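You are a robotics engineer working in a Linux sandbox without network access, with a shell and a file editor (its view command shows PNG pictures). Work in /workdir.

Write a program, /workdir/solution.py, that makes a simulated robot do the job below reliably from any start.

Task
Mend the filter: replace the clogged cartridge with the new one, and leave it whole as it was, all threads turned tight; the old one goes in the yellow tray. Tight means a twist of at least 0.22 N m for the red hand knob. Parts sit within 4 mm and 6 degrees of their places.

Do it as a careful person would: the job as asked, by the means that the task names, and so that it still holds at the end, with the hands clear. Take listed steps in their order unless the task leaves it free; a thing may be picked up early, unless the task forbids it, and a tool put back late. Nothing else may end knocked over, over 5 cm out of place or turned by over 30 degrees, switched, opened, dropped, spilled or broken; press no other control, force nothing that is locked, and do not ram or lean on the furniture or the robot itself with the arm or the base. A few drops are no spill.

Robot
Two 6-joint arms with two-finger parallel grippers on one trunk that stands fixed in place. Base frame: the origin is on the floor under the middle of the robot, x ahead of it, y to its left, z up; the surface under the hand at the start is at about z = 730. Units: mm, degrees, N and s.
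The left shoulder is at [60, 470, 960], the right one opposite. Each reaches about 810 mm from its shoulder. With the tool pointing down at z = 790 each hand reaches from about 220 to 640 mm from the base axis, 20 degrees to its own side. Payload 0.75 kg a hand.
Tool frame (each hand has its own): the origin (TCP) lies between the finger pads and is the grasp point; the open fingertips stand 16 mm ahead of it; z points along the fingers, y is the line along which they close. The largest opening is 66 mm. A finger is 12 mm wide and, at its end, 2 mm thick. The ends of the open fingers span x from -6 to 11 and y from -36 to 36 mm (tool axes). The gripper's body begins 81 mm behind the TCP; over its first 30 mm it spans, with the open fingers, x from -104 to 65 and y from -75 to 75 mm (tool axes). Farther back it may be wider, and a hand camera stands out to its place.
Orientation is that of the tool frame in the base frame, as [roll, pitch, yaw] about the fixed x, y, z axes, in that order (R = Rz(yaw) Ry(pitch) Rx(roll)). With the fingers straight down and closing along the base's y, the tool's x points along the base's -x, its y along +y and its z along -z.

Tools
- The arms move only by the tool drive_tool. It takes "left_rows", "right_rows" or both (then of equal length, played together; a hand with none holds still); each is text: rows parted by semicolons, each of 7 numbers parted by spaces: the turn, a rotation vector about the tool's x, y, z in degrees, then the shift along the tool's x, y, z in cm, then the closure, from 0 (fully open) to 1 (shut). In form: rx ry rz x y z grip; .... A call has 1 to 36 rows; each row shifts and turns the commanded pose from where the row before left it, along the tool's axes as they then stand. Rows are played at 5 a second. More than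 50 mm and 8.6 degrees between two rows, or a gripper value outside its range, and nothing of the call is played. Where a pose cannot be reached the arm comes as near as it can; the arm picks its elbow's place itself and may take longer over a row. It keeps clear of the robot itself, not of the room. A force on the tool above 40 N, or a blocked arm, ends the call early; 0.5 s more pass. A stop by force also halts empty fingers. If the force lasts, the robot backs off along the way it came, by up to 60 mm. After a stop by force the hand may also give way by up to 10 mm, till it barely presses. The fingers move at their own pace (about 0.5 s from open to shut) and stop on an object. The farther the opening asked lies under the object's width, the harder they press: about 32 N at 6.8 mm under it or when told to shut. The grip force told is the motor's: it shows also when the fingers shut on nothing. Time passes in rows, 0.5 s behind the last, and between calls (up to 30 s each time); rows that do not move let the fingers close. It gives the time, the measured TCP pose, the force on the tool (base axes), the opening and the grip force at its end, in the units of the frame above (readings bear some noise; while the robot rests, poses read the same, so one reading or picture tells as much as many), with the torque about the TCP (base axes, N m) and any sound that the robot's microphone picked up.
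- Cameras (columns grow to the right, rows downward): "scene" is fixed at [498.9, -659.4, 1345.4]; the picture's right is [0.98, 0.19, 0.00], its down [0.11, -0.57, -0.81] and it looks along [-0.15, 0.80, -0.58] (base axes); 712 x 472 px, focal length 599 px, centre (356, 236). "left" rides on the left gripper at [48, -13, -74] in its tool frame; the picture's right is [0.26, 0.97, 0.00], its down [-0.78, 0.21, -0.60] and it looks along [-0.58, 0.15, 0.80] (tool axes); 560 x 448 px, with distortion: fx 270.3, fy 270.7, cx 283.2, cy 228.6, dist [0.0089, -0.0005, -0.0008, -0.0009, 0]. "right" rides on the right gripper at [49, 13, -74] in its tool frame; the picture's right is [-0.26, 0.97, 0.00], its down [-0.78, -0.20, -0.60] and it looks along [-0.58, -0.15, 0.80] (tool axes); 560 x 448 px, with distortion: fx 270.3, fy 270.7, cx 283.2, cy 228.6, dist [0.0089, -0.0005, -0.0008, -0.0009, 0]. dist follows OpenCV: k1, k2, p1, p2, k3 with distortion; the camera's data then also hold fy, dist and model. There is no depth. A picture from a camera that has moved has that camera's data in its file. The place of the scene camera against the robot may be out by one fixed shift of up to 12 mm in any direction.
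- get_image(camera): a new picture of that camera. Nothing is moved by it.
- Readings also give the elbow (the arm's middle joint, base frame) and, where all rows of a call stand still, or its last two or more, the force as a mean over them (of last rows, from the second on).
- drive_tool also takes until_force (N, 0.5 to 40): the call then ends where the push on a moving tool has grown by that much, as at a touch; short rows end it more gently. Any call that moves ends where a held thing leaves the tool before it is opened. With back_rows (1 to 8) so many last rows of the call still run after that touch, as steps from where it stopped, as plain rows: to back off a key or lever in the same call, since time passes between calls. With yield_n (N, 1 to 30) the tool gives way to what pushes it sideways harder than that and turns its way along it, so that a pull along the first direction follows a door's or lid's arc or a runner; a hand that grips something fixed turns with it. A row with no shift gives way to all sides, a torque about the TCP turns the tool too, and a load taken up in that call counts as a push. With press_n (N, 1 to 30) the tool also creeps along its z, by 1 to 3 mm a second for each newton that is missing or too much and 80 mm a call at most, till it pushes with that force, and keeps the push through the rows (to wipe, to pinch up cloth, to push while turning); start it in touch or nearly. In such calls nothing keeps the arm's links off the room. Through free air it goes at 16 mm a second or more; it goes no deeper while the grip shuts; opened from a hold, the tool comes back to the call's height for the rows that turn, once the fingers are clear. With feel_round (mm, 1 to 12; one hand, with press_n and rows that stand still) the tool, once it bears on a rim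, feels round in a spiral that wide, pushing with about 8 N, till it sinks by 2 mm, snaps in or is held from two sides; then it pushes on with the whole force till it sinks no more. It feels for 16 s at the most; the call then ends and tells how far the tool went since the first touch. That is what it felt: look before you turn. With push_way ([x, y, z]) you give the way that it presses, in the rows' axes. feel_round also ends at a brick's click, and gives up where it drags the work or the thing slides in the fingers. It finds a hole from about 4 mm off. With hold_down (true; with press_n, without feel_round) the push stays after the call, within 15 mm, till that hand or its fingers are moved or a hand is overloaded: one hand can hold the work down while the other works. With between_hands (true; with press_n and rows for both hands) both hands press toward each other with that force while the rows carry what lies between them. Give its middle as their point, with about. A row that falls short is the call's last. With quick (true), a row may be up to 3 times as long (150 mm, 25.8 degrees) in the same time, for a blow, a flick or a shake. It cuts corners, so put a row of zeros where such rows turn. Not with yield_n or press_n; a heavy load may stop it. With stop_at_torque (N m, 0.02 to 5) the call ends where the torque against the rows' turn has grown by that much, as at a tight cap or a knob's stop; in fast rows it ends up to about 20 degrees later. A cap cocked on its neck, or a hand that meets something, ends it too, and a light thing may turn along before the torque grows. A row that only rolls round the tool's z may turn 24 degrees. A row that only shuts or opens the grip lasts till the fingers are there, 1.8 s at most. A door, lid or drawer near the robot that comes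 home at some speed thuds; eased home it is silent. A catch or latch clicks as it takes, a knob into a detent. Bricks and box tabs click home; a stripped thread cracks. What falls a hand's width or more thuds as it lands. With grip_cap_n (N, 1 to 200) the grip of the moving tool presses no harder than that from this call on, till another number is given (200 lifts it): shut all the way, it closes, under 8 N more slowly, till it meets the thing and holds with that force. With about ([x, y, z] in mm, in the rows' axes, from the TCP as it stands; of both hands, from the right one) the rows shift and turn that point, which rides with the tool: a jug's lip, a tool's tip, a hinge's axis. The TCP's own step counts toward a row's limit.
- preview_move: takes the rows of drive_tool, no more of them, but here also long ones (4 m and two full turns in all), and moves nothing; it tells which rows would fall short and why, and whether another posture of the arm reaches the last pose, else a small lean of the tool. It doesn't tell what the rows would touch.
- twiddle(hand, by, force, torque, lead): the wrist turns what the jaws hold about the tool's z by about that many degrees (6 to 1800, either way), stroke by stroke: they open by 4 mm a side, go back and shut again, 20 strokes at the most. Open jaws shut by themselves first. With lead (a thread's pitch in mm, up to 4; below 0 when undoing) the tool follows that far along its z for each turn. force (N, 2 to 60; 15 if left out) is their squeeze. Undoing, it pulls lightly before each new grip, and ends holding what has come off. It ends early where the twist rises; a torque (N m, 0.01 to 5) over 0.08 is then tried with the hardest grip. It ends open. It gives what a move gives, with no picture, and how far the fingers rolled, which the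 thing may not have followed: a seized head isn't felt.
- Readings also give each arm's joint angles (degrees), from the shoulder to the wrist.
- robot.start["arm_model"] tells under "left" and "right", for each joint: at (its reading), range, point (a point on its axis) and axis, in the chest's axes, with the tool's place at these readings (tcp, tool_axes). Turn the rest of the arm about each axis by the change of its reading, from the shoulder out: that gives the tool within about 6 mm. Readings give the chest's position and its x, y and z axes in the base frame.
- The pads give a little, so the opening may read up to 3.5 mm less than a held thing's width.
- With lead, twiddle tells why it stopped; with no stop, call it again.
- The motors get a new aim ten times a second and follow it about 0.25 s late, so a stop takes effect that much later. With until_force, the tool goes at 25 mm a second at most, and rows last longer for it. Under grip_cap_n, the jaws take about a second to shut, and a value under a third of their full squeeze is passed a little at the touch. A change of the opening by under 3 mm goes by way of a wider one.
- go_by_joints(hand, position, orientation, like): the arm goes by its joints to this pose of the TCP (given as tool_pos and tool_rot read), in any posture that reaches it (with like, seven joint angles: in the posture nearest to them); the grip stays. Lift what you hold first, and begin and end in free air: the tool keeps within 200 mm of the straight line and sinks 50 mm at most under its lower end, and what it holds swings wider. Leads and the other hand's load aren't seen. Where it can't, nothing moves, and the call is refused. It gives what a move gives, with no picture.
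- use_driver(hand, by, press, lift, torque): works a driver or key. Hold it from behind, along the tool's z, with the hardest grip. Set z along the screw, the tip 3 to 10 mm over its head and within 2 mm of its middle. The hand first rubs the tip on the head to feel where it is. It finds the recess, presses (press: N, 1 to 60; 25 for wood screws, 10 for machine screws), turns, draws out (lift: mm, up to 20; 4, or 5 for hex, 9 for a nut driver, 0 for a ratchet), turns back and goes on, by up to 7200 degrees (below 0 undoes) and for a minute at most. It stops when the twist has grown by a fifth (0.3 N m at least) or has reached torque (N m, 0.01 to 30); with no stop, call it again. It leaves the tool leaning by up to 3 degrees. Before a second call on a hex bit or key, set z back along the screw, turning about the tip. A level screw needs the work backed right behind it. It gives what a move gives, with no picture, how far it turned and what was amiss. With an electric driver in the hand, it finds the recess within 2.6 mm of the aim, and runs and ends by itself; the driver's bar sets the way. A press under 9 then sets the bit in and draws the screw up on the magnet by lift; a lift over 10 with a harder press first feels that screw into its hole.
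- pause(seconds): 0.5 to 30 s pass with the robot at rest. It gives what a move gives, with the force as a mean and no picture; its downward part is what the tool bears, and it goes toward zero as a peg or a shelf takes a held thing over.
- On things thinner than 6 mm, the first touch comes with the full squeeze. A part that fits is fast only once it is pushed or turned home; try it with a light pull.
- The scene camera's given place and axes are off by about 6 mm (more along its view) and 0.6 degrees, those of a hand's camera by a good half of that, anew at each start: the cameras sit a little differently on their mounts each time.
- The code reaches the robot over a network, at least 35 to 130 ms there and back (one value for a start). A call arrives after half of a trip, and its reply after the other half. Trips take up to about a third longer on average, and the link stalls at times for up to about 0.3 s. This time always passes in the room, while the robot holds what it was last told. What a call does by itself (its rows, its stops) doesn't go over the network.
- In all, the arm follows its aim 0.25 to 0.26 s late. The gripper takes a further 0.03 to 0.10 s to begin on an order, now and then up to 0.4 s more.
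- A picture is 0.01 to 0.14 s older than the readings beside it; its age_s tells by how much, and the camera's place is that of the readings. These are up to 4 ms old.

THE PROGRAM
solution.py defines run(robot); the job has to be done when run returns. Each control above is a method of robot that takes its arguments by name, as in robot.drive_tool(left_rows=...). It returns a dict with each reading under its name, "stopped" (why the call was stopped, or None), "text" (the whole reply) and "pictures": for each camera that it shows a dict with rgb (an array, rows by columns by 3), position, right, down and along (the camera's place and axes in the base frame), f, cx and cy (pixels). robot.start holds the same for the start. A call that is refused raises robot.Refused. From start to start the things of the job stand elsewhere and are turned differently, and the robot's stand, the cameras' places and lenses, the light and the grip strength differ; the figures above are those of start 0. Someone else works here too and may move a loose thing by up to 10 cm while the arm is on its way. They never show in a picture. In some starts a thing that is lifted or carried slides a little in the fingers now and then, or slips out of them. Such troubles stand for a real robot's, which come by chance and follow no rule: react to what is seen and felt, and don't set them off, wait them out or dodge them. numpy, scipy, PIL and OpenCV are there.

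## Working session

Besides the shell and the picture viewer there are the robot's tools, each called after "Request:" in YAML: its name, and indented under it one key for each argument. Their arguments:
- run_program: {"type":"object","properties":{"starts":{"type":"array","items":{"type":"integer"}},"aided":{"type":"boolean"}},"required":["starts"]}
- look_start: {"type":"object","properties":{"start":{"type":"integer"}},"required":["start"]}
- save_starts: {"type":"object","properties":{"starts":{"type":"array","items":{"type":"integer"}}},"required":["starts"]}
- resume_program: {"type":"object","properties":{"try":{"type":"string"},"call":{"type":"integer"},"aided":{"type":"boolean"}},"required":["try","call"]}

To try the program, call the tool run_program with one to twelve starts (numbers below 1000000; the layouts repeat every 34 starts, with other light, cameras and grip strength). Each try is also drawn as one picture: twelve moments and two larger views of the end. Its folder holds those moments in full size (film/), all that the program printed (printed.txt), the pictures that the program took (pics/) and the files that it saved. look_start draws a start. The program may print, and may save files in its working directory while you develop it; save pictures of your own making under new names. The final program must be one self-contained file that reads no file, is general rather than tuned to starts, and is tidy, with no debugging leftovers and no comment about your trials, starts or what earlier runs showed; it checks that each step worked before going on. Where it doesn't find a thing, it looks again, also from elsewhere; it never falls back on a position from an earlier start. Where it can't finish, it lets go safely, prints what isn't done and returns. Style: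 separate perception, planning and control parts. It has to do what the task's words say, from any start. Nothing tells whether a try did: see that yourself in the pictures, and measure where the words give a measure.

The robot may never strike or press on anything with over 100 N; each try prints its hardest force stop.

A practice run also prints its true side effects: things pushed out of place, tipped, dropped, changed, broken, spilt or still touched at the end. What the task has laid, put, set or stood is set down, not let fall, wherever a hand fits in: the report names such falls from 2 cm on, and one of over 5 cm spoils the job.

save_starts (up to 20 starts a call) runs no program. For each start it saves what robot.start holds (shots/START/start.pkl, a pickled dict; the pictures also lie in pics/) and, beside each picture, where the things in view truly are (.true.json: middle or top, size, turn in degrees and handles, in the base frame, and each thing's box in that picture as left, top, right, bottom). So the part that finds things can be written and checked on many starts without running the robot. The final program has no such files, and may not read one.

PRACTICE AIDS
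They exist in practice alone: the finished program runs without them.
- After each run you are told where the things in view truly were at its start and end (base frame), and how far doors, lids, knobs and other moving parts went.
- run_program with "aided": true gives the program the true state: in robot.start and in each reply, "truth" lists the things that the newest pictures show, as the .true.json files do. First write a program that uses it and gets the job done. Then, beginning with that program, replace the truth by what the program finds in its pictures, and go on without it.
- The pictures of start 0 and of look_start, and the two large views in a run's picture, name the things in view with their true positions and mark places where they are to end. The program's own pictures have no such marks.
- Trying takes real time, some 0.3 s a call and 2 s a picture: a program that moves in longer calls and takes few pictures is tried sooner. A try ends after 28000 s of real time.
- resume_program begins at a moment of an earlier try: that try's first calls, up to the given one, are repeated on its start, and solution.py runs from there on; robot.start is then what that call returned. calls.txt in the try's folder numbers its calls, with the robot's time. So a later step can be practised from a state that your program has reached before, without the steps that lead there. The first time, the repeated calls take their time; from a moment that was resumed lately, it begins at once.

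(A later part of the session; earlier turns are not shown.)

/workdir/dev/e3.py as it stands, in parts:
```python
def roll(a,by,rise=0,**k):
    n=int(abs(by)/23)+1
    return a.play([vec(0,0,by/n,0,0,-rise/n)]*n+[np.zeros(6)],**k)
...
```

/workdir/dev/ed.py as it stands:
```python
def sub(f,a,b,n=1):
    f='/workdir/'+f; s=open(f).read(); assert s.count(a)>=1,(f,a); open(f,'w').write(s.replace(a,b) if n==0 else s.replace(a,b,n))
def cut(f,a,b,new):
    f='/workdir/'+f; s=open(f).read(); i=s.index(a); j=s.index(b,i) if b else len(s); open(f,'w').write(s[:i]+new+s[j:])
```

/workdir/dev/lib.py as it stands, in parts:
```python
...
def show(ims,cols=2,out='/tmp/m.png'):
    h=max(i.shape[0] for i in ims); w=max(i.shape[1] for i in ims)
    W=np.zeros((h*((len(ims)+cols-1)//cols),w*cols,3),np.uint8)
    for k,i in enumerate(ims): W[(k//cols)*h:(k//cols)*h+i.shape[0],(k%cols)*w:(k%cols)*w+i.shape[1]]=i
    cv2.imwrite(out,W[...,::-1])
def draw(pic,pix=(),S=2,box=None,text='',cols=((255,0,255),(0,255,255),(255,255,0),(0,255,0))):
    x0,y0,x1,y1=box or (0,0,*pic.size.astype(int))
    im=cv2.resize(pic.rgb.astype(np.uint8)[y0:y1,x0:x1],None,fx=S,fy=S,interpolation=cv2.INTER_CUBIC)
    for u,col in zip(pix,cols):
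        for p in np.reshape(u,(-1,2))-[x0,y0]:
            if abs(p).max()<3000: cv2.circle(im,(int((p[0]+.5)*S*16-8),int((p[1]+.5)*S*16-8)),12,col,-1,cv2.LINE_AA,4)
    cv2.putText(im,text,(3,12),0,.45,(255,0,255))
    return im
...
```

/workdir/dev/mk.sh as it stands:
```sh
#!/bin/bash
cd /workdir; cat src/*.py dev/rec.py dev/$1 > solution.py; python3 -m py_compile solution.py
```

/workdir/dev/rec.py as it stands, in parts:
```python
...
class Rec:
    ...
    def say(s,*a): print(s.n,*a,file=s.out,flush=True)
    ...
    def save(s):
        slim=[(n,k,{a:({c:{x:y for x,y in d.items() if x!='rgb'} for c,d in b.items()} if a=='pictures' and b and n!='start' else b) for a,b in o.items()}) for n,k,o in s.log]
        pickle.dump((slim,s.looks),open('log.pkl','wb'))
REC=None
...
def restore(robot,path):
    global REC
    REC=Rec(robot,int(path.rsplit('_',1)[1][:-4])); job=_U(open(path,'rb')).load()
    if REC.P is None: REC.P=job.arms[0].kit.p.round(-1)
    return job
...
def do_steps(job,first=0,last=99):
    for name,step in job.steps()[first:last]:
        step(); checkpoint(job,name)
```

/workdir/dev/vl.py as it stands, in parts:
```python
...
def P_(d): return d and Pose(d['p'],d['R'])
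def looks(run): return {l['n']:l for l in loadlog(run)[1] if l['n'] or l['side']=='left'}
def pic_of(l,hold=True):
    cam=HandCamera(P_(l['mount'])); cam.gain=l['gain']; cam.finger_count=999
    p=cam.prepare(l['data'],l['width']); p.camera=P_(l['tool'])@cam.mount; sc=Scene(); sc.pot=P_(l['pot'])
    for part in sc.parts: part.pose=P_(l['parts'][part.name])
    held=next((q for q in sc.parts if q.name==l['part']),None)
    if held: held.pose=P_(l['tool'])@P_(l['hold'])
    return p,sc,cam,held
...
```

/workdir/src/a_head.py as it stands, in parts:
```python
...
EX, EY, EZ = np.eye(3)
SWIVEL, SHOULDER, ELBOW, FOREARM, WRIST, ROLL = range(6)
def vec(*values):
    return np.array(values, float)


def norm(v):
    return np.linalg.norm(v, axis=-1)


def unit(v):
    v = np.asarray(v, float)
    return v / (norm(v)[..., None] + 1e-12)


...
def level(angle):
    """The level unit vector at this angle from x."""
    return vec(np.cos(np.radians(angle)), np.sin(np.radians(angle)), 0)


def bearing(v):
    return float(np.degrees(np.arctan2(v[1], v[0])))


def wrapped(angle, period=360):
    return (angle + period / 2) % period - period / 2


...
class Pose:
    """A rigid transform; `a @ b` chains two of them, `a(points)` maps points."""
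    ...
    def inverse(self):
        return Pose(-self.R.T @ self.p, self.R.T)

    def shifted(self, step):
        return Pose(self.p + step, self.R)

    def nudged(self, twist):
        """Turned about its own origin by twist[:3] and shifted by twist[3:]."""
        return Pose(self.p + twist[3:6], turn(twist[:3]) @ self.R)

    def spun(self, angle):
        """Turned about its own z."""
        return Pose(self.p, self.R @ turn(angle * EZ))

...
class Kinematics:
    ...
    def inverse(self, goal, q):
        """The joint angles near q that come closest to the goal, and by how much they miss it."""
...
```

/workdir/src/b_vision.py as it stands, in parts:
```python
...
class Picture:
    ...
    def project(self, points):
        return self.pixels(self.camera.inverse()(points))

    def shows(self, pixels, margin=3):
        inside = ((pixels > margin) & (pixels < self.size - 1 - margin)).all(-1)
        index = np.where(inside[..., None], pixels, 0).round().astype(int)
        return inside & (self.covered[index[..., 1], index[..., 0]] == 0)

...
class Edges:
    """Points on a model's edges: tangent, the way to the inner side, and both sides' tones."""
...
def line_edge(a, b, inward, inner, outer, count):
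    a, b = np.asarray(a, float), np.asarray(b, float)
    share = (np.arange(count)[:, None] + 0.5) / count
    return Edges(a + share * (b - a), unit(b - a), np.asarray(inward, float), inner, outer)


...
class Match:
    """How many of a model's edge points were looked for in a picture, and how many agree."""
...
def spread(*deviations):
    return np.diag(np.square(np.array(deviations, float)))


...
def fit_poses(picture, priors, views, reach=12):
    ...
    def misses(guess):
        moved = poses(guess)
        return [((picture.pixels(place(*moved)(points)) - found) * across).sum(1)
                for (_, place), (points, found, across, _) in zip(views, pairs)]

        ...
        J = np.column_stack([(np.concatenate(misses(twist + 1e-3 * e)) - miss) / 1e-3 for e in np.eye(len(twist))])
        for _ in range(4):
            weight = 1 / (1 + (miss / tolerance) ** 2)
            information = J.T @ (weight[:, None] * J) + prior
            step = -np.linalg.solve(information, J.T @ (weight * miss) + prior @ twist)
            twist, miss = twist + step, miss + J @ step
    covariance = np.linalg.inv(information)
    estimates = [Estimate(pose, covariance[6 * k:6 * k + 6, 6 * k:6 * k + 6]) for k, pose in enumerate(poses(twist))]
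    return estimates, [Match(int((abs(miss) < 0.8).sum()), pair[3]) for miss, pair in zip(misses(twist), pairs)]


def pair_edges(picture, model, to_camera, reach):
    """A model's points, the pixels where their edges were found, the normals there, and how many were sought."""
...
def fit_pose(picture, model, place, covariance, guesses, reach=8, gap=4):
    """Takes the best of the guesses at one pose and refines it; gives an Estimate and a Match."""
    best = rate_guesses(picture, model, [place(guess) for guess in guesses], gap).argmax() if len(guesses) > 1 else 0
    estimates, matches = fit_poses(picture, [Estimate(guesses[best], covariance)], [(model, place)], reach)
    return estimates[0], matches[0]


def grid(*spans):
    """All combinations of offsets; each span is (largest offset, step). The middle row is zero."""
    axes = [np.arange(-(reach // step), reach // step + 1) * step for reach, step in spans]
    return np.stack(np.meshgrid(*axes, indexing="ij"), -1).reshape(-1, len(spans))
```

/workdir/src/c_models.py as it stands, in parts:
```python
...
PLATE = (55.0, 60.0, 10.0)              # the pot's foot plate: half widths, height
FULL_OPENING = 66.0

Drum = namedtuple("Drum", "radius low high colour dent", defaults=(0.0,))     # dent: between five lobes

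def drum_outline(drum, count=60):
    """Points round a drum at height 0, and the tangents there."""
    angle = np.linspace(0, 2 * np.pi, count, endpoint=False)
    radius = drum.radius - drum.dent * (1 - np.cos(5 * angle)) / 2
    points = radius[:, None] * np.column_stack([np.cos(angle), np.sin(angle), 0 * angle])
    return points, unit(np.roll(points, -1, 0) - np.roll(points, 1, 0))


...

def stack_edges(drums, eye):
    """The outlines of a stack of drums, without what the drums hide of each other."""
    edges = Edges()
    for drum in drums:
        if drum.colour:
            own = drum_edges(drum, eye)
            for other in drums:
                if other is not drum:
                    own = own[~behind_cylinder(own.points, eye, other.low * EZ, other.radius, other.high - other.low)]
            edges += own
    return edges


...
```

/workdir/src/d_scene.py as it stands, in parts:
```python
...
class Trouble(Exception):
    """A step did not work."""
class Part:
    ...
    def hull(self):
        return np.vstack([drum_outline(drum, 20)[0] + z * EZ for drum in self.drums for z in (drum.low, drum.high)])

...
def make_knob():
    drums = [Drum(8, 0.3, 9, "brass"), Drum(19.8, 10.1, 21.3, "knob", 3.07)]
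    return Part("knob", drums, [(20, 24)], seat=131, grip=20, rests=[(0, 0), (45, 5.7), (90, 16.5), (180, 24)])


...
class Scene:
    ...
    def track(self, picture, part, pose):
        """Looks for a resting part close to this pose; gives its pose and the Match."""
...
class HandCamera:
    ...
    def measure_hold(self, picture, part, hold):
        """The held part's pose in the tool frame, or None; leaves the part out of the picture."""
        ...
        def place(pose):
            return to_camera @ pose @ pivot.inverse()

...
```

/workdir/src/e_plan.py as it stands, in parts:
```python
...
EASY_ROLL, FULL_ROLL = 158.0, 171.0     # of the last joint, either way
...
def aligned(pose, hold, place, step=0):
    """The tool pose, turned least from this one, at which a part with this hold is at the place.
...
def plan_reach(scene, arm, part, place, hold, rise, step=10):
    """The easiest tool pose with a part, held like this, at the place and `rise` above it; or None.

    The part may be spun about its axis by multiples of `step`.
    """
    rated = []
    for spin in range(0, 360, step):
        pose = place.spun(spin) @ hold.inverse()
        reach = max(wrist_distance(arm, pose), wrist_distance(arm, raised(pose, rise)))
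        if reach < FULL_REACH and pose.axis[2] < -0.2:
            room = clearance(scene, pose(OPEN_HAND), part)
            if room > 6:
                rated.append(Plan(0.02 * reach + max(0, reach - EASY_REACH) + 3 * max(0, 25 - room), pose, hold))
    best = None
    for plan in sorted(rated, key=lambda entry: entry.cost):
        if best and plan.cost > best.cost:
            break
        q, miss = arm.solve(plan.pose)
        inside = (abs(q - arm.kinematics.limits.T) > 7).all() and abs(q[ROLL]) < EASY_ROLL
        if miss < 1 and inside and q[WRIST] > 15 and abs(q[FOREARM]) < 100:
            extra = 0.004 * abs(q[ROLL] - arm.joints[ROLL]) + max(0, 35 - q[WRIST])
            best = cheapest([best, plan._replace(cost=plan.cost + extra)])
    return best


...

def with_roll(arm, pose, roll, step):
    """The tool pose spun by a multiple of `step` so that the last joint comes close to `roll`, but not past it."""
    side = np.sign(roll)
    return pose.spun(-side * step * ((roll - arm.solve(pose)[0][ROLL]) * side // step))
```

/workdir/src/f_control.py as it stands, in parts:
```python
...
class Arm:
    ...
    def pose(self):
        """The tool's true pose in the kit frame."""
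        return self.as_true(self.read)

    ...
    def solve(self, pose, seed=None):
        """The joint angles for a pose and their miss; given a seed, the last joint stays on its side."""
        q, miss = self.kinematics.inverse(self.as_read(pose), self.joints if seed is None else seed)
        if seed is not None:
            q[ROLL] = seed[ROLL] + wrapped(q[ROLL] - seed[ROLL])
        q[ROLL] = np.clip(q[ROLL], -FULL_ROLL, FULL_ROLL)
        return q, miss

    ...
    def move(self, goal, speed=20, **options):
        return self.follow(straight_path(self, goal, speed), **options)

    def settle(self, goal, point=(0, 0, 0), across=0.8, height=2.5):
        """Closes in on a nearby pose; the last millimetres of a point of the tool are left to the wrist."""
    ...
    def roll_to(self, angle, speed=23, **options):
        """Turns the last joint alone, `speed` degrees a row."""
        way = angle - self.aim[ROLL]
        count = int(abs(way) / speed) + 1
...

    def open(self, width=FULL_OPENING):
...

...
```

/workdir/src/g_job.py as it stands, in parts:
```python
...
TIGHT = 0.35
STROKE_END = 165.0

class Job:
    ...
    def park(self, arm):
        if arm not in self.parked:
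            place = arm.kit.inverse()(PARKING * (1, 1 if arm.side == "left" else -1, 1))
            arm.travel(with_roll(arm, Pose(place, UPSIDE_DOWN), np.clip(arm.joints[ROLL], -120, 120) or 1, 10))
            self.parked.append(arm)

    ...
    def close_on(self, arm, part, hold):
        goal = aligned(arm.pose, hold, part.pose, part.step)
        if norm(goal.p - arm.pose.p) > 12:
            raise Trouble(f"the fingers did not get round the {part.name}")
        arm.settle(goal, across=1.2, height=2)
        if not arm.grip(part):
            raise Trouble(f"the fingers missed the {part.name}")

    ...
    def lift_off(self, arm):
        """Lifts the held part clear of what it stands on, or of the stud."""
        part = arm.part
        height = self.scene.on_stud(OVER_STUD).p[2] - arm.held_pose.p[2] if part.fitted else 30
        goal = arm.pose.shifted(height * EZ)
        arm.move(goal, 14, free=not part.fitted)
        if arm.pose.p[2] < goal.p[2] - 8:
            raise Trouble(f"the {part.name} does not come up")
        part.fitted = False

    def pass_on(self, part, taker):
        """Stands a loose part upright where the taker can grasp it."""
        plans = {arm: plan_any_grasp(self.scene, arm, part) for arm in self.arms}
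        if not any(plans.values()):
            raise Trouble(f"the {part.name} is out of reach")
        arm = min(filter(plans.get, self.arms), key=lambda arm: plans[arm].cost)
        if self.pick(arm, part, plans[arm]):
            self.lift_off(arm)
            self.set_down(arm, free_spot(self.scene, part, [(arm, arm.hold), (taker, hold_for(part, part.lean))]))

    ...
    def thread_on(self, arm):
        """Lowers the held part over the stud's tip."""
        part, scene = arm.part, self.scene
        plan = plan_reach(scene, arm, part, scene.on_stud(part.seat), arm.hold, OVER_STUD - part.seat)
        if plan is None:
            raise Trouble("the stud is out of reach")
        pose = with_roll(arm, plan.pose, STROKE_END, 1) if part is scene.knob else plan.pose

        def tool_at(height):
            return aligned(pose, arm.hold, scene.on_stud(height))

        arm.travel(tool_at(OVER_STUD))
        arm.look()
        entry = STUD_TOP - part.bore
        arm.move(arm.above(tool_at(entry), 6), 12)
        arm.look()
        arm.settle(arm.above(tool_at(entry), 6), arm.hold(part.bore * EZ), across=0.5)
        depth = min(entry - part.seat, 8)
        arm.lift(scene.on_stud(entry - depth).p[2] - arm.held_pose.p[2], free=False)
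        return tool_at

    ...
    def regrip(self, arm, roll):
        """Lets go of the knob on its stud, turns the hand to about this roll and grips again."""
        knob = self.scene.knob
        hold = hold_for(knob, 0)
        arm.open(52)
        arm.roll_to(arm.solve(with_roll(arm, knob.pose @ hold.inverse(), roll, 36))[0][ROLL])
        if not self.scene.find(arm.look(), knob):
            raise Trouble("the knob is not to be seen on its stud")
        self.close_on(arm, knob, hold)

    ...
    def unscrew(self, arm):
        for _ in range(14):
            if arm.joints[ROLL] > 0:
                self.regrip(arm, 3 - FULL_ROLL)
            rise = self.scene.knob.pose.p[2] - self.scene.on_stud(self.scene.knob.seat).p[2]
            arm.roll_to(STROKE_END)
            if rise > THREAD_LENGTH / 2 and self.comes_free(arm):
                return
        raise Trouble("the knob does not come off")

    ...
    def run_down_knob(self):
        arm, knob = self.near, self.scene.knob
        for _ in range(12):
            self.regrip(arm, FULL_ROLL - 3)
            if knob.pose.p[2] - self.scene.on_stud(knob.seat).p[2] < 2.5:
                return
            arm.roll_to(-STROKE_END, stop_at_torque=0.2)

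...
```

```bash
cd /workdir && cat > /tmp/k1.py <<'E'
exec(open('/workdir/dev/vl.py').read().split("if __name__")[0])
L=looks('009'); ims=[]
for n in (9,22,57,64):
    l=L[n]; p,sc,cam,held=pic_of(l)
    c=p.project(sc.knob.pose(16*EZ)[None])[0].astype(int)
    box=(c[0]-75,c[1]-65,c[0]+75,c[1]+65)
    im=draw(p,[],S=5,box=box,text=str(n)); ims.append(np.clip((im/255.)**0.8*255,0,255).astype(np.uint8))
show(ims,2)
E
python3 /tmp/k1.py
```

```text
(no output)
```

View /tmp/m.png

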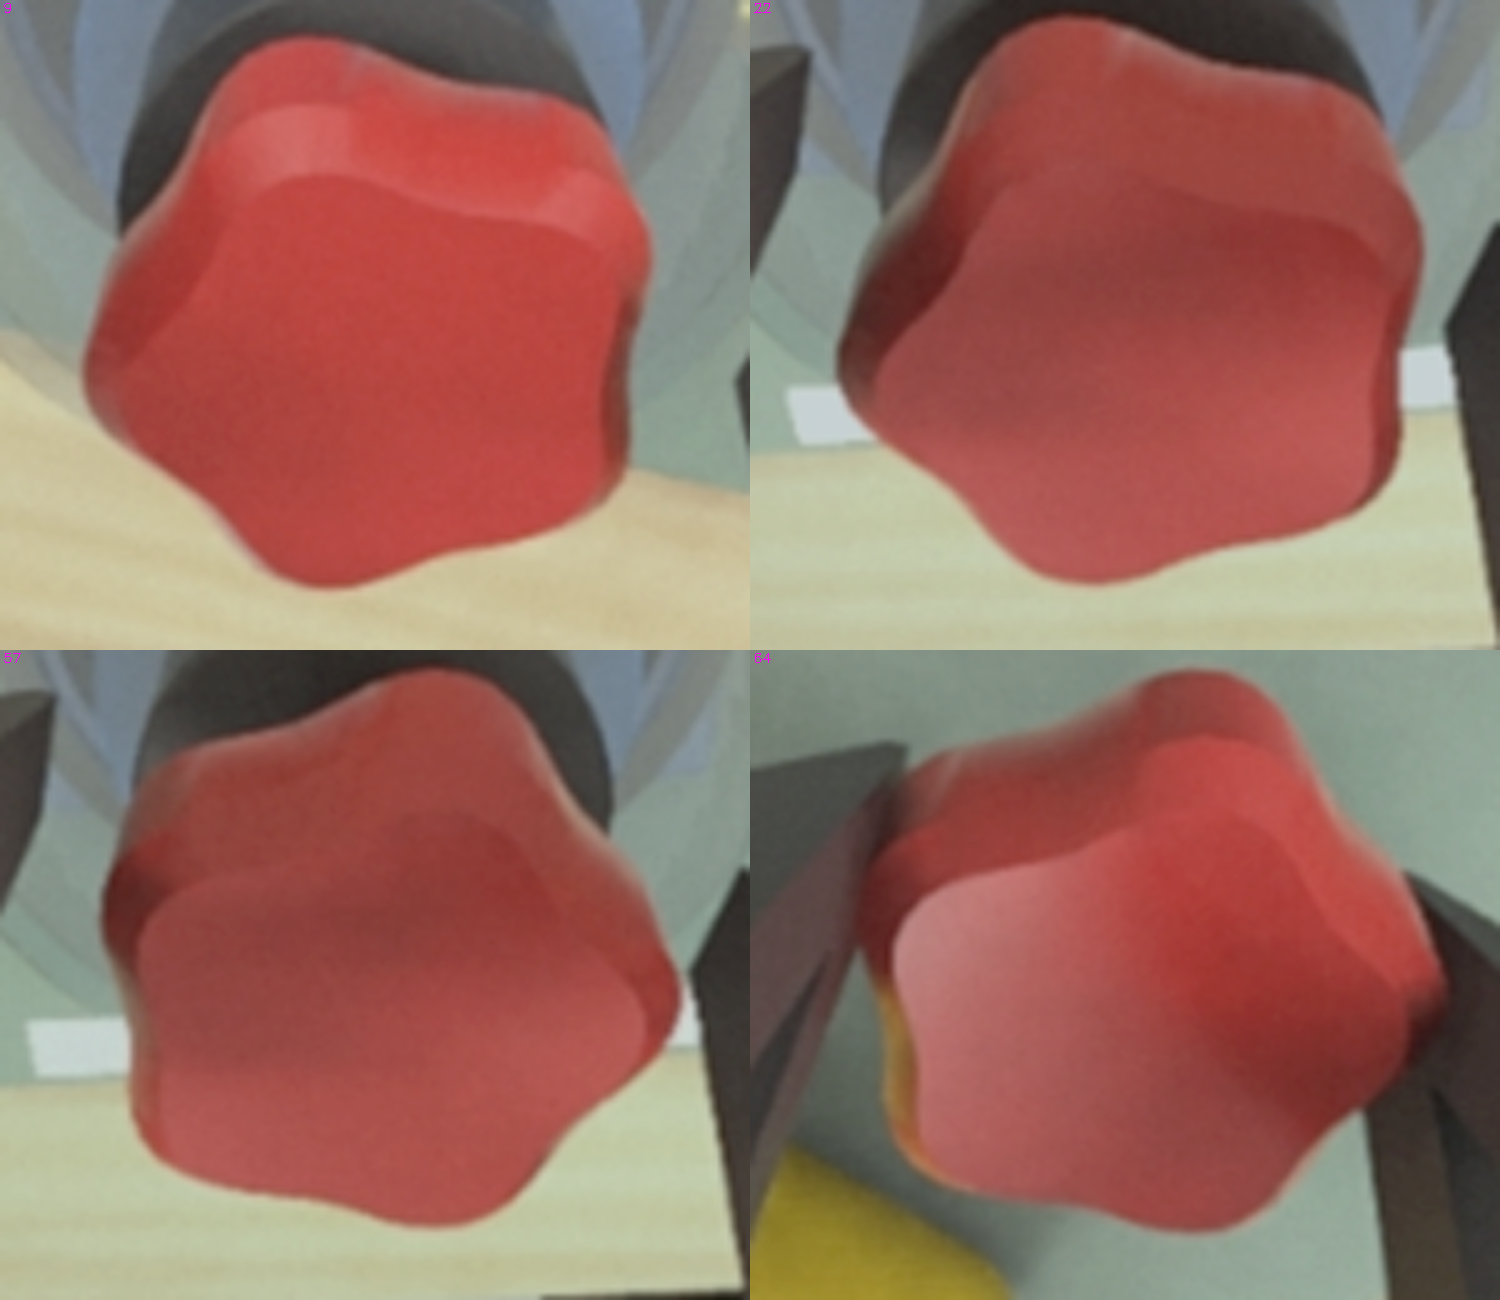

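```bash
cd /workdir && python3 - <<'E'
exec(open('/workdir/dev/ed.py').read())
cut('src/c_models.py','Drum = namedtuple','def stack_edges','''# dent: the depth between five lobes. bevel: by how much a smaller top face is narrower and higher.
Drum = namedtuple("Drum", "radius low high colour dent bevel", defaults=(0.0, None))


def drum_rings(drum, count=60):
    """Points round each of a drum's rims, the lowest rim first."""
    angle = np.linspace(0, 2 * np.pi, count, endpoint=False)
    radius = drum.radius - drum.dent * (1 - np.cos(5 * angle)) / 2
    ring = radius[:, None] * np.column_stack([np.cos(angle), np.sin(angle), 0 * angle])
    rings = [ring + drum.low * EZ, ring + drum.high * EZ]
    if drum.bevel:
        rings.append(ring * (1 - drum.bevel[0] / drum.radius) + (drum.high + drum.bevel[1]) * EZ)
    return rings


def drum_edges(drum, eye):
    """A drum's outline as seen from the eye."""
    rings = drum_rings(drum)
    tangents = unit(np.roll(rings[0], -1, 0) - np.roll(rings[0], 1, 0))
    outward = np.cross(tangents, EZ)
    slopes = [outward, *(unit(upper - lower) for lower, upper in zip(rings, rings[1:])), -outward]
    edges = Edges()
    for ring, below, above in zip(rings, slopes, slopes[1:]):
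        below_shows, above_shows = ((np.cross(tangents, slope) * (eye - ring)).sum(1) > 0 for slope in (below, above))
        rim = Edges(ring, tangents, np.where(above_shows[:, None], above, -below), drum.colour, None)
        edges += rim[below_shows != above_shows]
    if not drum.dent and drum.high - drum.low > 8 and norm(eye[:2]) > drum.radius:
        for side in (-1, 1):
            out = level(bearing(eye) + side * np.degrees(np.arccos(drum.radius / norm(eye[:2]))))
            foot = drum.radius * out
            edges += line_edge(foot + (drum.low + 1) * EZ, foot + (drum.high - 1) * EZ, -out, drum.colour, None, 6)
    return edges


''')
sub('src/d_scene.py','''np.vstack([drum_outline(drum, 20)[0] + z * EZ for drum in self.drums for z in (drum.low, drum.high)])''','''np.vstack([ring for drum in self.drums for ring in drum_rings(drum, 20)])''')
sub('src/d_scene.py','Drum(19.8, 10.1, 21.3, "knob", 3.07)','Drum(20, 11, 19.5, "knob", 3.2, (3, 4.5))')
E
cat > /tmp/k2.py <<'E'
exec(open('/workdir/dev/vl.py').read().split("if __name__")[0])
from scipy.optimize import least_squares
items=[]
for run in ('008','009'):
    for n,l in looks(run).items():
        p,sc,cam,held=pic_of(l)
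        t=l['truth'].get('red hand knob')
        if sc.knob.pose is None or t is None: continue
        pose=Pose(vec(*t['centre'])-l['P']-12*EZ).spun(t['yaw']+90)
        seen=p.camera.inverse()(pose.p)
        if 0<seen[2]<175 and p.shows(p.project(pose(16*EZ)[None]),40)[0] and t['tilt']<2 and (held is None or held is sc.knob):
            items.append((run,n,p,pose,t))
print([(i[0],i[1]) for i in items]); print(items[0][4])
def drum(x): return Drum(x[0],x[1],x[2],'knob',x[3],(x[4],x[5]))
x=np.array([20,11,19.5,3.2,3,4.5]); poses=[i[3] for i in items]
for it in range(4):
    D=drum(x); obs=[]
    for k,(run,n,p,pose0,t) in enumerate(items):
        model=lambda eye: drum_edges(D,eye)
        est,m=fit_pose(p,model,p.camera.inverse().__matmul__,spread(.2,.2,10,6,6,2),[poses[k].shifted((*s,0)) for s in grid((4,2),(4,2))],8,3)
        poses[k]=est.pose; tc=p.camera.inverse()@est.pose
        pts,found,normal,tried=pair_edges(p,model,tc,3)
        R=np.vstack(drum_rings(D)); idx=np.array([norm(R-q).argmin() for q in pts])
        obs.append((p,idx,found,normal))
        if it==3: print(run,n,m.count,m.tried,est.pose.p-pose0.p, wrapped(bearing(est.pose.R[:,0])-bearing(pose0.R[:,0]),72).__round__(1))
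    def res(v):
        R=np.vstack(drum_rings(drum(v[:6]))); out=[]
        for k,(p,idx,found,normal) in enumerate(obs):
            tw=np.r_[0,0,v[6+4*k:10+4*k]]; q=poses[k].nudged(tw)
            out.append(((p.project(q(R[idx]))-found)*normal).sum(1)); out.append((q.p-items[k][3].p)/vec(1,1,1)*.5)
        return np.concatenate(out)
    r=least_squares(res,np.r_[x,np.zeros(4*len(obs))],loss='cauchy',f_scale=.5); x=r.x[:6]
    poses=[poses[k].nudged(np.r_[0,0,r.x[6+4*k:10+4*k]]) for k in range(len(obs))]
    print(x,np.median(abs(r.fun)),np.mean(abs(r.fun)<.8))
E
python3 /tmp/k2.py
```

```text
[('008', 4), ('008', 6), ('008', 10), ('008', 15), ('008', 21), ('008', 27), ('008', 32), ('008', 38), ('008', 47), ('008', 55), ('008', 59), ('009', 3), ('009', 7), ('009', 9), ('009', 16), ('009', 22), ('009', 30), ('009', 36), ('009', 41), ('009', 48), ('009', 57), ('009', 64), ('009', 68)]
{'name': 'red hand knob', 'centre': [420.0, 150.0, 885.0], 'size': [38.0, 36.0, 24.0], 'yaw': -90.0, 'tilt': 0, 'foot_top_z': [873.0, 897.0]}
[19.82 12.86 21.84  3.2   1.03  1.25] 0.27822753958278207 0.7611589663273297
[19.87 12.9  21.89  3.29  1.47  1.63] 0.2507624769396747 0.7822966507177034
[19.88 12.85 21.93  3.35  3.44  3.5 ] 0.2531046355617952 0.7846277021617294
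008 4 52 60 [-1.19  1.36  0.73] 0.2
008 6 47 60 [-0.66  2.54  0.09] 0.5
008 10 44 57 [0.8  2.32 0.12] -0.6
008 15 46 60 [0.83 1.69 0.37] -0.7
008 21 42 58 [0.7  1.74 0.56] -0.3
008 27 47 60 [0.72 1.76 0.64] 0.0
008 32 41 58 [1.05 1.8  0.74] -0.5
008 38 48 60 [0.96 1.67 0.15] 0.1
008 47 43 58 [0.8  1.78 0.11] -0.4
008 55 31 47 [-0.15  1.97 -0.41] -0.1
008 59 52 60 [-0.25  0.63 -0.29] 0.2
009 3 42 60 [-0.31  1.94  0.15] 0.5
009 7 47 60 [-0.62  0.27 -1.31] 0.7
009 9 51 60 [-1.    0.28 -0.25] 0.9
009 16 39 57 [-0.24  0.25 -0.09] -0.2
009 22 46 60 [-0.65  0.09 -0.4 ] -0.0
009 30 41 57 [-0.39  0.09 -0.06] 0.2
009 36 46 60 [-0.63  0.1  -0.19] 0.1
009 41 40 58 [-0.63  0.12 -0.14] -0.1
009 48 45 60 [-0.52  0.05  0.21] 0.1
009 57 41 58 [-0.6   0.19 -0.8 ] -0.6
009 64 29 46 [ 1.59 -0.06  2.07] -0.1
009 68 32 60 [-0.82  1.8  -3.  ] 2.3
[19.9  12.86 21.88  3.35  4.51  4.52] 0.2417998275788668 0.7851437699680511
```

```bash
cd /workdir && sed -i 's/def drum(x): .*/def drum(x): return Drum(x[0],x[1],x[2],"knob",x[3],(x[4],24-x[2]))/; s/for it in range(4)/for it in range(6)/; s/it==3/it==5/' /tmp/k2.py && sed -i 's/^for run in .*/for run in ("009",):/; s/x=np.array(\[20,11,19.5,3.2,3,4.5\])/x=np.array([20,12,20.5,3.3,3,4.5])/' /tmp/k2.py && cat >> /tmp/k2.py <<'E'
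ims=[]; D=drum(x)
for k in (2,4,9,10):
    run,n,p,pose0,t=items[k]; q=poses[k]
    c=p.project(q(16*EZ)[None])[0].astype(int); box=(c[0]-75,c[1]-65,c[0]+75,c[1]+65)
    ims.append(draw(p,[p.project(q(drum_edges(D,q.inverse()(p.camera.p)).points)),p.project(q(drum_rings(D)[2]))],S=4,box=box,text=str(n)))
show(ims,2)
E
python3 /tmp/k2.py
```

```text
[('009', 3), ('009', 7), ('009', 9), ('009', 16), ('009', 22), ('009', 30), ('009', 36), ('009', 41), ('009', 48), ('009', 57), ('009', 64), ('009', 68)]
{'name': 'red hand knob', 'centre': [420.0, 150.0, 885.0], 'size': [38.0, 36.0, 24.0], 'yaw': -90.0, 'tilt': 0, 'foot_top_z': [873.0, 897.0]}
[  19.8    12.87   21.73    3.3     2.11 1082.22] 0.2489523111426635 0.7709923664122137
[       19.95        12.08        21.07         3.36         2.83 -94002573.41] 0.24487717131735112 0.7898773006134969
[ 1.99e+01  1.21e+01  2.10e+01  3.35e+00  2.86e+00 -1.73e+11] 0.2498174168755752 0.7737003058103975
[1.99e+01 1.20e+01 2.10e+01 3.34e+00 2.89e+00 8.64e+11] 0.24314744650534065 0.7752293577981652
[ 2.00e+01  1.19e+01  2.09e+01  3.35e+00  2.96e+00 -7.18e+12] 0.24793025775982463 0.7786259541984732
009 3 43 60 [-0.37  1.87  1.11] 0.7
009 7 47 60 [-0.2   0.43 -1.09] 0.6
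009 9 51 60 [-0.81  0.35  0.4 ] 0.9
009 16 39 57 [-0.44  0.18  0.59] -0.2
009 22 46 60 [-0.84  0.1   0.28] -0.1
009 30 41 57 [-0.58  0.09  0.63] 0.3
009 36 45 60 [-0.82  0.12  0.5 ] 0.1
009 41 40 58 [-0.82  0.11  0.56] -0.0
009 48 45 60 [-0.71  0.06  0.89] 0.1
009 57 41 58 [-0.8   0.19 -0.12] -0.6
009 64 29 46 [1.47 0.07 2.76] -0.0
009 68 31 60 [-0.94  1.91 -2.41] 2.3
[1.99e+01 1.21e+01 2.10e+01 3.35e+00 2.88e+00 6.86e+13] 0.2458846991592967 0.7813455657492355
```

View /tmp/m.png

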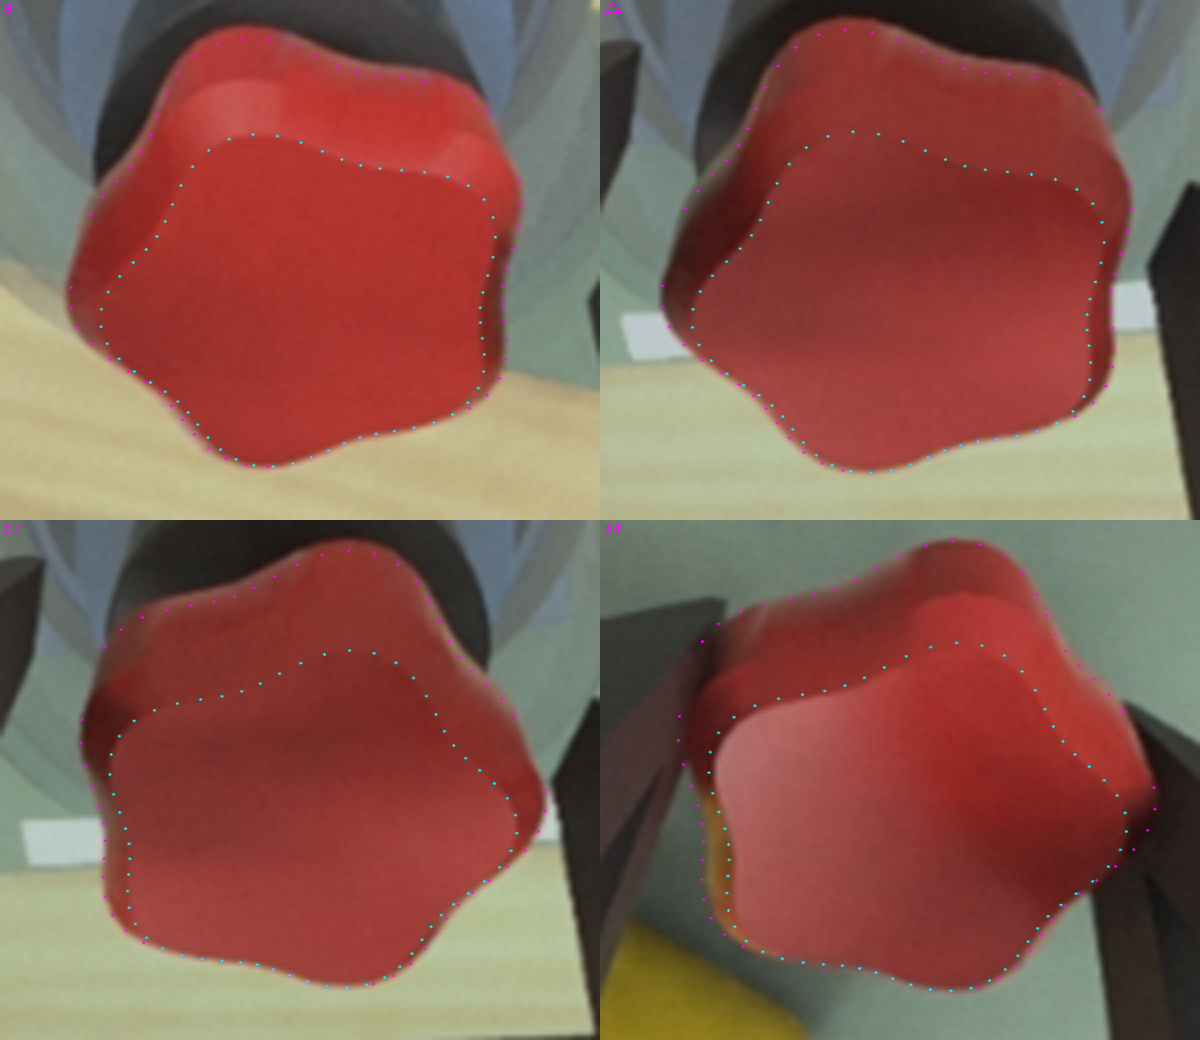

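```bash
cd /workdir && python3 - <<'E'
exec(open('/workdir/dev/ed.py').read())
sub('src/c_models.py','''        below_shows, above_shows = ((np.cross(tangents, slope) * (eye - ring)).sum(1) > 0 for slope in (below, above))
        rim = Edges(ring, tangents, np.where(above_shows[:, None], above, -below), drum.colour, None)
        edges += rim[below_shows != above_shows]
''','''        facing = np.array([(np.cross(tangents, slope) * unit(eye - ring)).sum(1) for slope in (below, above)])
        rim = Edges(ring, tangents, np.where(facing[1, :, None] > 0, above, -below), drum.colour, None)
        edges += rim[(facing.min(0) < 0) & (facing.max(0) > (GLARE if drum.bevel else 0))]
''')
sub('src/c_models.py','''FULL_OPENING = 66.0
''','''FULL_OPENING = 66.0
GLARE = 0.2                             # a glossy face shines white if its cosine to the view is less
''')
E
sed -i 's/x=np.array(\[20,12,20.5,3.3,3,4.5\])/x=np.array([20,10,20.8,3.3,3,4.5])/; s/print(x,/print(x[:5],/' /tmp/k2.py; python3 /tmp/k2.py
```

```text
[('009', 3), ('009', 7), ('009', 9), ('009', 16), ('009', 22), ('009', 30), ('009', 36), ('009', 41), ('009', 48), ('009', 57), ('009', 64), ('009', 68)]
{'name': 'red hand knob', 'centre': [420.0, 150.0, 885.0], 'size': [38.0, 36.0, 24.0], 'yaw': -90.0, 'tilt': 0, 'foot_top_z': [873.0, 897.0]}
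[20.05 12.35 20.79  3.32  2.79] 0.20257081546229075 0.7841726618705036
[20.05 12.67 20.98  3.3   2.65] 0.19852318188704926 0.8014705882352942
[20.14 12.34 20.63  3.34  2.99] 0.203471513919404 0.7931034482758621
[20.06 12.42 20.76  3.3   2.88] 0.1899026883316366 0.7783132530120482
[20.07 12.46 20.74  3.31  2.9 ] 0.18745286648599457 0.7902439024390244
009 3 24 30 [0.31 2.02 0.54] -0.0
009 7 18 33 [-0.5   0.15 -1.03] -0.3
009 9 15 38 [-0.58 -1.48  0.88] -2.9
009 16 30 38 [0.13 0.2  1.02] 0.1
009 22 33 39 [-0.82  0.1   0.1 ] 0.1
009 30 28 35 [-0.34 -0.02  0.73] 0.3
009 36 32 39 [-0.84  0.12  0.27] 0.2
009 41 27 37 [-0.66  0.07  0.53] -0.1
009 48 32 40 [-0.76  0.04  0.63] 0.1
009 57 27 35 [-0.54  0.07 -0.  ] -0.5
009 64 20 32 [ 1.26 -0.22  2.72] 0.2
009 68 22 33 [-1.05  2.33 -1.89] -0.5
[20.07 12.46 20.74  3.31  2.9 ] 0.20222713053203095 0.78239608801956
```

View /tmp/m.png

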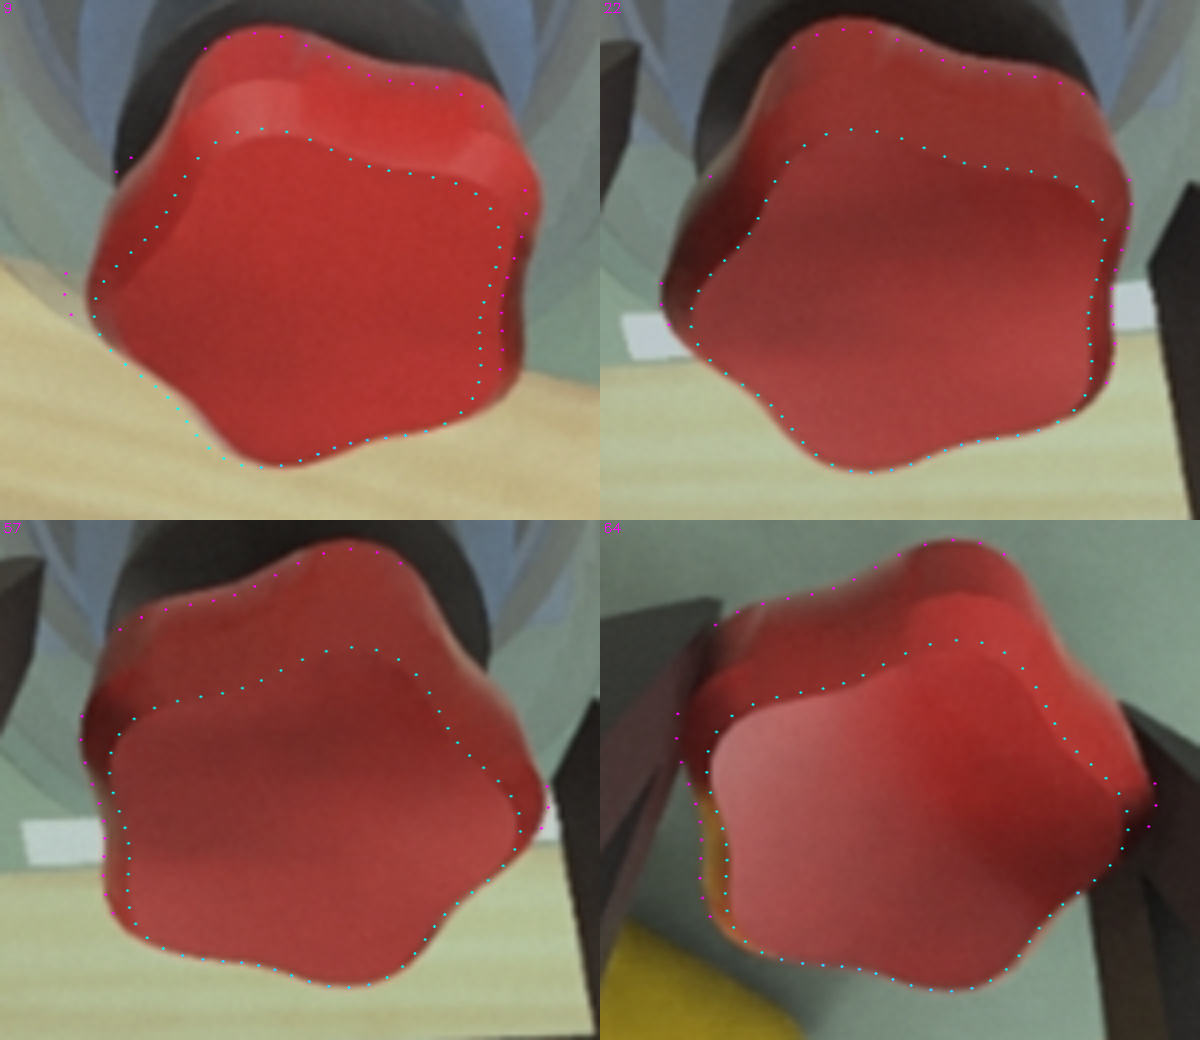

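```bash
cd /workdir && python3 - <<'E'
exec(open('/workdir/dev/ed.py').read())
sub('src/c_models.py','''        facing = np.array([(np.cross(tangents, slope) * unit(eye - ring)).sum(1) for slope in (below, above)])
        rim = Edges(ring, tangents, np.where(facing[1, :, None] > 0, above, -below), drum.colour, None)
        edges += rim[(facing.min(0) < 0) & (facing.max(0) > (GLARE if drum.bevel else 0))]
''','''        below_shows, above_shows = ((np.cross(tangents, slope) * (eye - ring)).sum(1) > 0 for slope in (below, above))
        rim = Edges(ring, tangents, np.where(above_shows[:, None], above, -below), drum.colour, None)
        edges += rim[below_shows != above_shows]
''')
sub('src/c_models.py','''GLARE = 0.2                             # a glossy face shines white if its cosine to the view is less
''','')
sub('src/d_scene.py','Drum(20, 11, 19.5, "knob", 3.2, (3, 4.5))','Drum(20, 11.2, 20.8, "knob", 3.3, (3, 3.2))')
sub('src/b_vision.py','''    return estimates, [Match(int((abs(miss) < 0.8).sum()), pair[3]) for miss, pair in zip(misses(twist), pairs)]
''','''    matches = []
    for miss, (_, place), (points, *_, tried) in zip(misses(twist), views, pairs):
        tolerance = np.maximum(0.8, 0.5 * picture.focal[0] / place(*poses(twist))(points)[:, 2])
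        matches.append(Match(int((abs(miss) < tolerance).sum()), tried))
    return estimates, matches
''')
E
cat > /tmp/k3.py <<'E'
exec(open('/workdir/dev/vl.py').read().split("if __name__")[0])
TR={"old cartridge": "clogged cartridge", "new cartridge": "new cartridge", "hood": "filter hood", "knob": "red hand knob"}
for run in sys.argv[1:]:
  for n,l in looks(run).items():
    p,sc,cam,held=pic_of(l)
    for part in sc.parts:
        t=l['truth'].get(TR[part.name])
        if part.pose is None or t is None: continue
        T=vec(*t['centre'])-l['P']; seen=p.camera.inverse()(part.middle)
        if part is held:
            h=cam.measure_hold(p,part,P_(l['hold']))
            print(run,n,part.name,'HELD',h and ((P_(l['tool'])@h)(part.height/2*EZ)-T, h(part.grip*EZ)))
        elif held is None and 0<seen[2]<170 and p.shows(p.project(part.pose(part.grip*EZ)[None]),40)[0] and not(part.name=='hood' and sc.knob.pose.p[2]>860)and not(part.name[0]=='o' and sc.hood.pose.p[2]>790):
            q,m=sc.track(p,part,part.pose); print(run,n,part.name,m.count,m.tried,q(part.height/2*EZ)-T, 'pot',sc.pot.p[:2])
E
python3 /tmp/k3.py 008 009
```

```text
008 4 knob 52 60 [-0.65  1.52  0.76] pot [-0.51 -0.11]
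008 6 knob 49 60 [-0.04  2.76  0.32] pot [-0.51 -0.11]
008 10 knob 47 57 [0.08 2.13 0.27] pot [-0.51 -0.11]
008 15 knob 49 60 [0.24 1.73 0.7 ] pot [-0.51 -0.11]
008 21 knob 48 58 [-0.04  1.81  0.73] pot [-0.51 -0.11]
008 27 knob 49 60 [0.04 1.77 0.9 ] pot [-0.51 -0.11]
008 32 knob 45 58 [0.4  1.85 1.03] pot [-0.51 -0.11]
008 38 knob 50 60 [0.29 1.69 0.45] pot [-0.51 -0.11]
008 47 knob 47 58 [0.1  1.83 0.31] pot [-0.51 -0.11]
008 55 knob HELD (array([-0.88,  2.49, -0.5 ]), array([ 1.31, -0.18, -0.46]))
008 59 knob 54 60 [-0.77  0.88 -0.53] pot [-0.01 -0.29]
008 62 hood 59 61 [-0.43 -0.41  2.2 ] pot [-0.01 -0.29]
008 64 hood 71 72 [0.48 0.04 1.62] pot [-0.01 -0.29]
008 72 hood HELD (array([ 1.87,  2.39, -0.7 ]), array([-1.4 , -0.21,  0.88]))
008 76 hood 70 72 [-0.16  0.54  1.26] pot [-0.01 -0.29]
008 79 old cartridge 53 60 [ 0.93 -0.94  2.35] pot [-0.04 -0.44]
009 3 knob 50 60 [-0.54  1.74  1.39] pot [-0.61 -0.2 ]
009 7 knob 48 60 [-1.02 -0.01  0.22] pot [-0.54 -0.04]
009 9 knob 52 60 [-0.39  0.54 -0.03] pot [-0.64  0.36]
009 16 knob 44 57 [-0.95  0.04  0.11] pot [0.06 0.24]
009 22 knob 51 60 [-1.22  0.1  -0.03] pot [-0.23  0.19]
009 30 knob 47 58 [-1.06  0.13  0.2 ] pot [0.01 0.02]
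009 36 knob 48 60 [-1.3   0.11  0.09] pot [-0.18  0.11]
009 41 knob 47 58 [-1.32  0.17  0.07] pot [-0.16  0.07]
009 48 knob 50 60 [-1.02  0.07  0.65] pot [-0.08  0.04]
009 57 knob 47 58 [-1.25  0.22 -0.51] pot [-0.24  0.2 ]
009 64 knob HELD (array([0.7 , 0.66, 1.68]), array([ 2.25, -0.26, -1.26]))
009 68 knob 35 60 [-1.03  2.05 -2.59] pot [ 0.4  -0.97]
009 70 hood 72 72 [-0.29 -0.56  2.09] pot [ 0.4  -0.97]
009 72 hood 72 72 [-0.42 -0.32  1.69] pot [ 0.4  -0.97]
009 77 hood HELD (array([ 0.06, -0.41, -0.61]), array([-0.95, -0.12,  0.95]))
009 81 hood 72 72 [-0.44  0.46  0.43] pot [-0.92 -0.5 ]
009 83 old cartridge 58 60 [-0.87 -0.51  1.38] pot [-0.92 -0.5 ]
009 85 old cartridge 46 53 [-0.56 -0.39  1.28] pot [-0.92 -0.5 ]
009 90 old cartridge HELD (array([-0.37, -0.24,  0.44]), array([ 0.31, -0.06,  0.71]))
009 94 old cartridge 69 78 [-0.16 -0.66  1.46] pot [-0.91 -0.46]
009 97 new cartridge 64 77 [0.3  0.06 0.86] pot [-0.91 -0.46]
009 99 new cartridge 54 64 [0.34 0.39 1.14] pot [-0.91 -0.46]
009 106 new cartridge HELD (array([-2.11, -2.9 , -1.5 ]), array([-0.81,  0.11,  2.17]))
009 110 new cartridge 60 60 [ 0.01 -1.31  0.91] pot [ 0.09 -0.23]
009 114 new cartridge 65 82 [-0.32 -1.93  1.02] pot [-0.41 -0.22]
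009 116 new cartridge 59 74 [-0.04 -1.29  0.99] pot [-0.52 -0.17]
```

```bash
cd /workdir && python3 - <<'E'
exec(open('/workdir/dev/ed.py').read())
sub('src/e_plan.py','extra = 0.004 * abs','extra = 0.015 * abs')
cut('src/e_plan.py','def with_roll',None,'''def with_roll(arm, pose, roll):
    """The tool pose spun so that the last joint stands at this angle."""
    return pose.spun(arm.solve(pose)[0][ROLL] - roll)


''')
sub('src/g_job.py','np.clip(arm.joints[ROLL], -120, 120) or 1, 10))','arm.joints[ROLL]))')
sub('src/g_job.py','''        arm.settle(goal, across=1.2, height=2)
''','''        arm.settle(goal, across=1.2 if part.fitted else 2, height=2.5)
''')
cut('src/g_job.py','        goal = arm.pose.shifted(height * EZ)','    def pass_on','''        goal = arm.pose.shifted(height * EZ)
        arm.move(goal, 14, free=not part.fitted)
        if arm.pose.p[2] < goal.p[2] - 8:
            arm.move(goal.shifted(8 * EZ))
        if arm.pose.p[2] < goal.p[2] - 10:
            raise Trouble(f"the {part.name} does not come up")
        part.fitted = False

''')
sub('src/g_job.py','with_roll(arm, plan.pose, STROKE_END, 1) if','with_roll(arm, plan.pose, STROKE_END) if')
sub('src/g_job.py','''        arm.roll_to(arm.solve(with_roll(arm, knob.pose @ hold.inverse(), roll, 36))[0][ROLL])
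''','''        arm.roll_to(arm.solve(aligned(with_roll(arm, arm.pose, roll), hold, knob.pose, knob.step))[0][ROLL])
''')
sub('src/g_job.py','self.regrip(arm, 3 - FULL_ROLL)','self.regrip(arm, -STROKE_START)')
sub('src/g_job.py','self.regrip(arm, FULL_ROLL - 3)','self.regrip(arm, STROKE_START)')
sub('src/g_job.py','STROKE_END = 165.0','STROKE_START, STROKE_END = 150.0, 165.0')
E
cat > dev/e5.py <<'E'
def run(robot):
    job=restore(robot,'/workdir/runs/009_start33/ck_94.pkl')
    job.scene.knob.drums=make_knob().drums; job.scene.knob.head=job.scene.knob.drums[-1]
    try: do_steps(job,4)
    except Exception: REC.say(traceback.format_exc()); print(traceback.format_exc()[-400:])
    finally: REC.save()
E
ls runs/009_start33; sed -n 92,98p runs/009_start33/calls.txt | cut -c1-150; dev/mk.sh e5.py
```

```text
calls.txt
ck_0.pkl
ck_68.pkl
ck_81.pkl
ck_94.pkl
film
film.png
log.pkl
pics
printed.txt
solution.py
trace.txt
92 166.3 s drive_tool
93 168.4 s drive_tool
94 168.5 s get_image
95 171.4 s drive_tool
96 177.2 s drive_tool
97 177.2 s get_image
98 179.7 s drive_tool
```

Request:
resume_program:
  try: "009_start33"
  call: 94
  aided: true

```text
start 33: the program ran to its end; ended at 299 s after 75 calls; force stops 0; side effects: filter knob is still touched; picture: runs/010_start33/film.png
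truly, at the start (base frame, mm): new cartridge middle [470.0, -54.0, 784.0], turned -153.0 degrees; filter hood middle [420.0, 150.0, 834.0], turned -90.0 degrees; red hand knob middle [420.0, 150.0, 885.0], turned -90.0 degrees; clogged cartridge middle [420.0, 150.0, 804.0], turned -90.0 degrees; yellow tray top [420.0, 395.0, 746.0], turned -90.0 degrees; yellow tray middle [420.0, 395.0, 757.0], turned -90.0 degrees; dust filter pot middle [420.0, 150.0, 813.0], turned -90.0 degrees; filter kit board middle [410.0, 150.0, 736.0], turned -90.0 degrees
truly, at the end (base frame, mm): new cartridge middle [420.0, 149.0, 804.0], turned -134.0 degrees; filter hood middle [420.0, 149.0, 834.0], turned -90.0 degrees; red hand knob middle [420.0, 146.0, 900.0], turned 28.0 degrees; clogged cartridge middle [423.0, 394.0, 788.0], turned -70.0 degrees; yellow tray top [420.0, 395.0, 746.0], turned -90.0 degrees; dust filter pot middle [420.0, 150.0, 813.0], turned -90.0 degrees; filter kit board middle [410.0, 150.0, 736.0], turned -90.0 degrees; yellow tray middle [420.0, 395.0, 757.0], turned -90.0 degrees; blue mailer left inner wall middle [115.0, -586.0, 731.0], turned to 0.0 degrees (shut 90.0, open 0.0); blue mailer left lid wing middle [290.0, -675.0, 731.0], turned to 0.0 degrees (shut 90.0, open 0.0); blue mailer left back ear middle [202.0, -665.0, 731.0], turned to 0.0 degrees (shut 90.0, open 0.0)
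truly, parts that move: blue mailer left back ear turns from 90 (shut) to 0 (open) degrees: 0 at the start, 0 to 0 on the way, 0 at the end; blue mailer left inner wall turns from 90 (shut) to 0 (open) degrees: 0 at the start, 0 to 0 on the way, 0 at the end; blue mailer left lid wing turns from 90 (shut) to 0 (open) degrees: 0 at the start, 0 to 0 on the way, 0 at the end
checkpoint fit the new cartridge call 133 t 241.4
checkpoint fit the hood call 150 t 267.8
e 1556, in run
    try: do_steps(job,4)
         ~~~~~~~~^^^^^^^
  File "solution.py", line 1552, in do_steps
    step(); checkpoint(job,name)
    ~~~~^^
  File "solution.py", line 1513, in g
    try: r=f(self,*a,**k)
           ~^^^^^^^^^^^^^
  File "solution.py", line 1446, in start_knob
    raise Trouble("the knob does not take the thread")
<run_path>.Trouble: the knob does not take the thread
```

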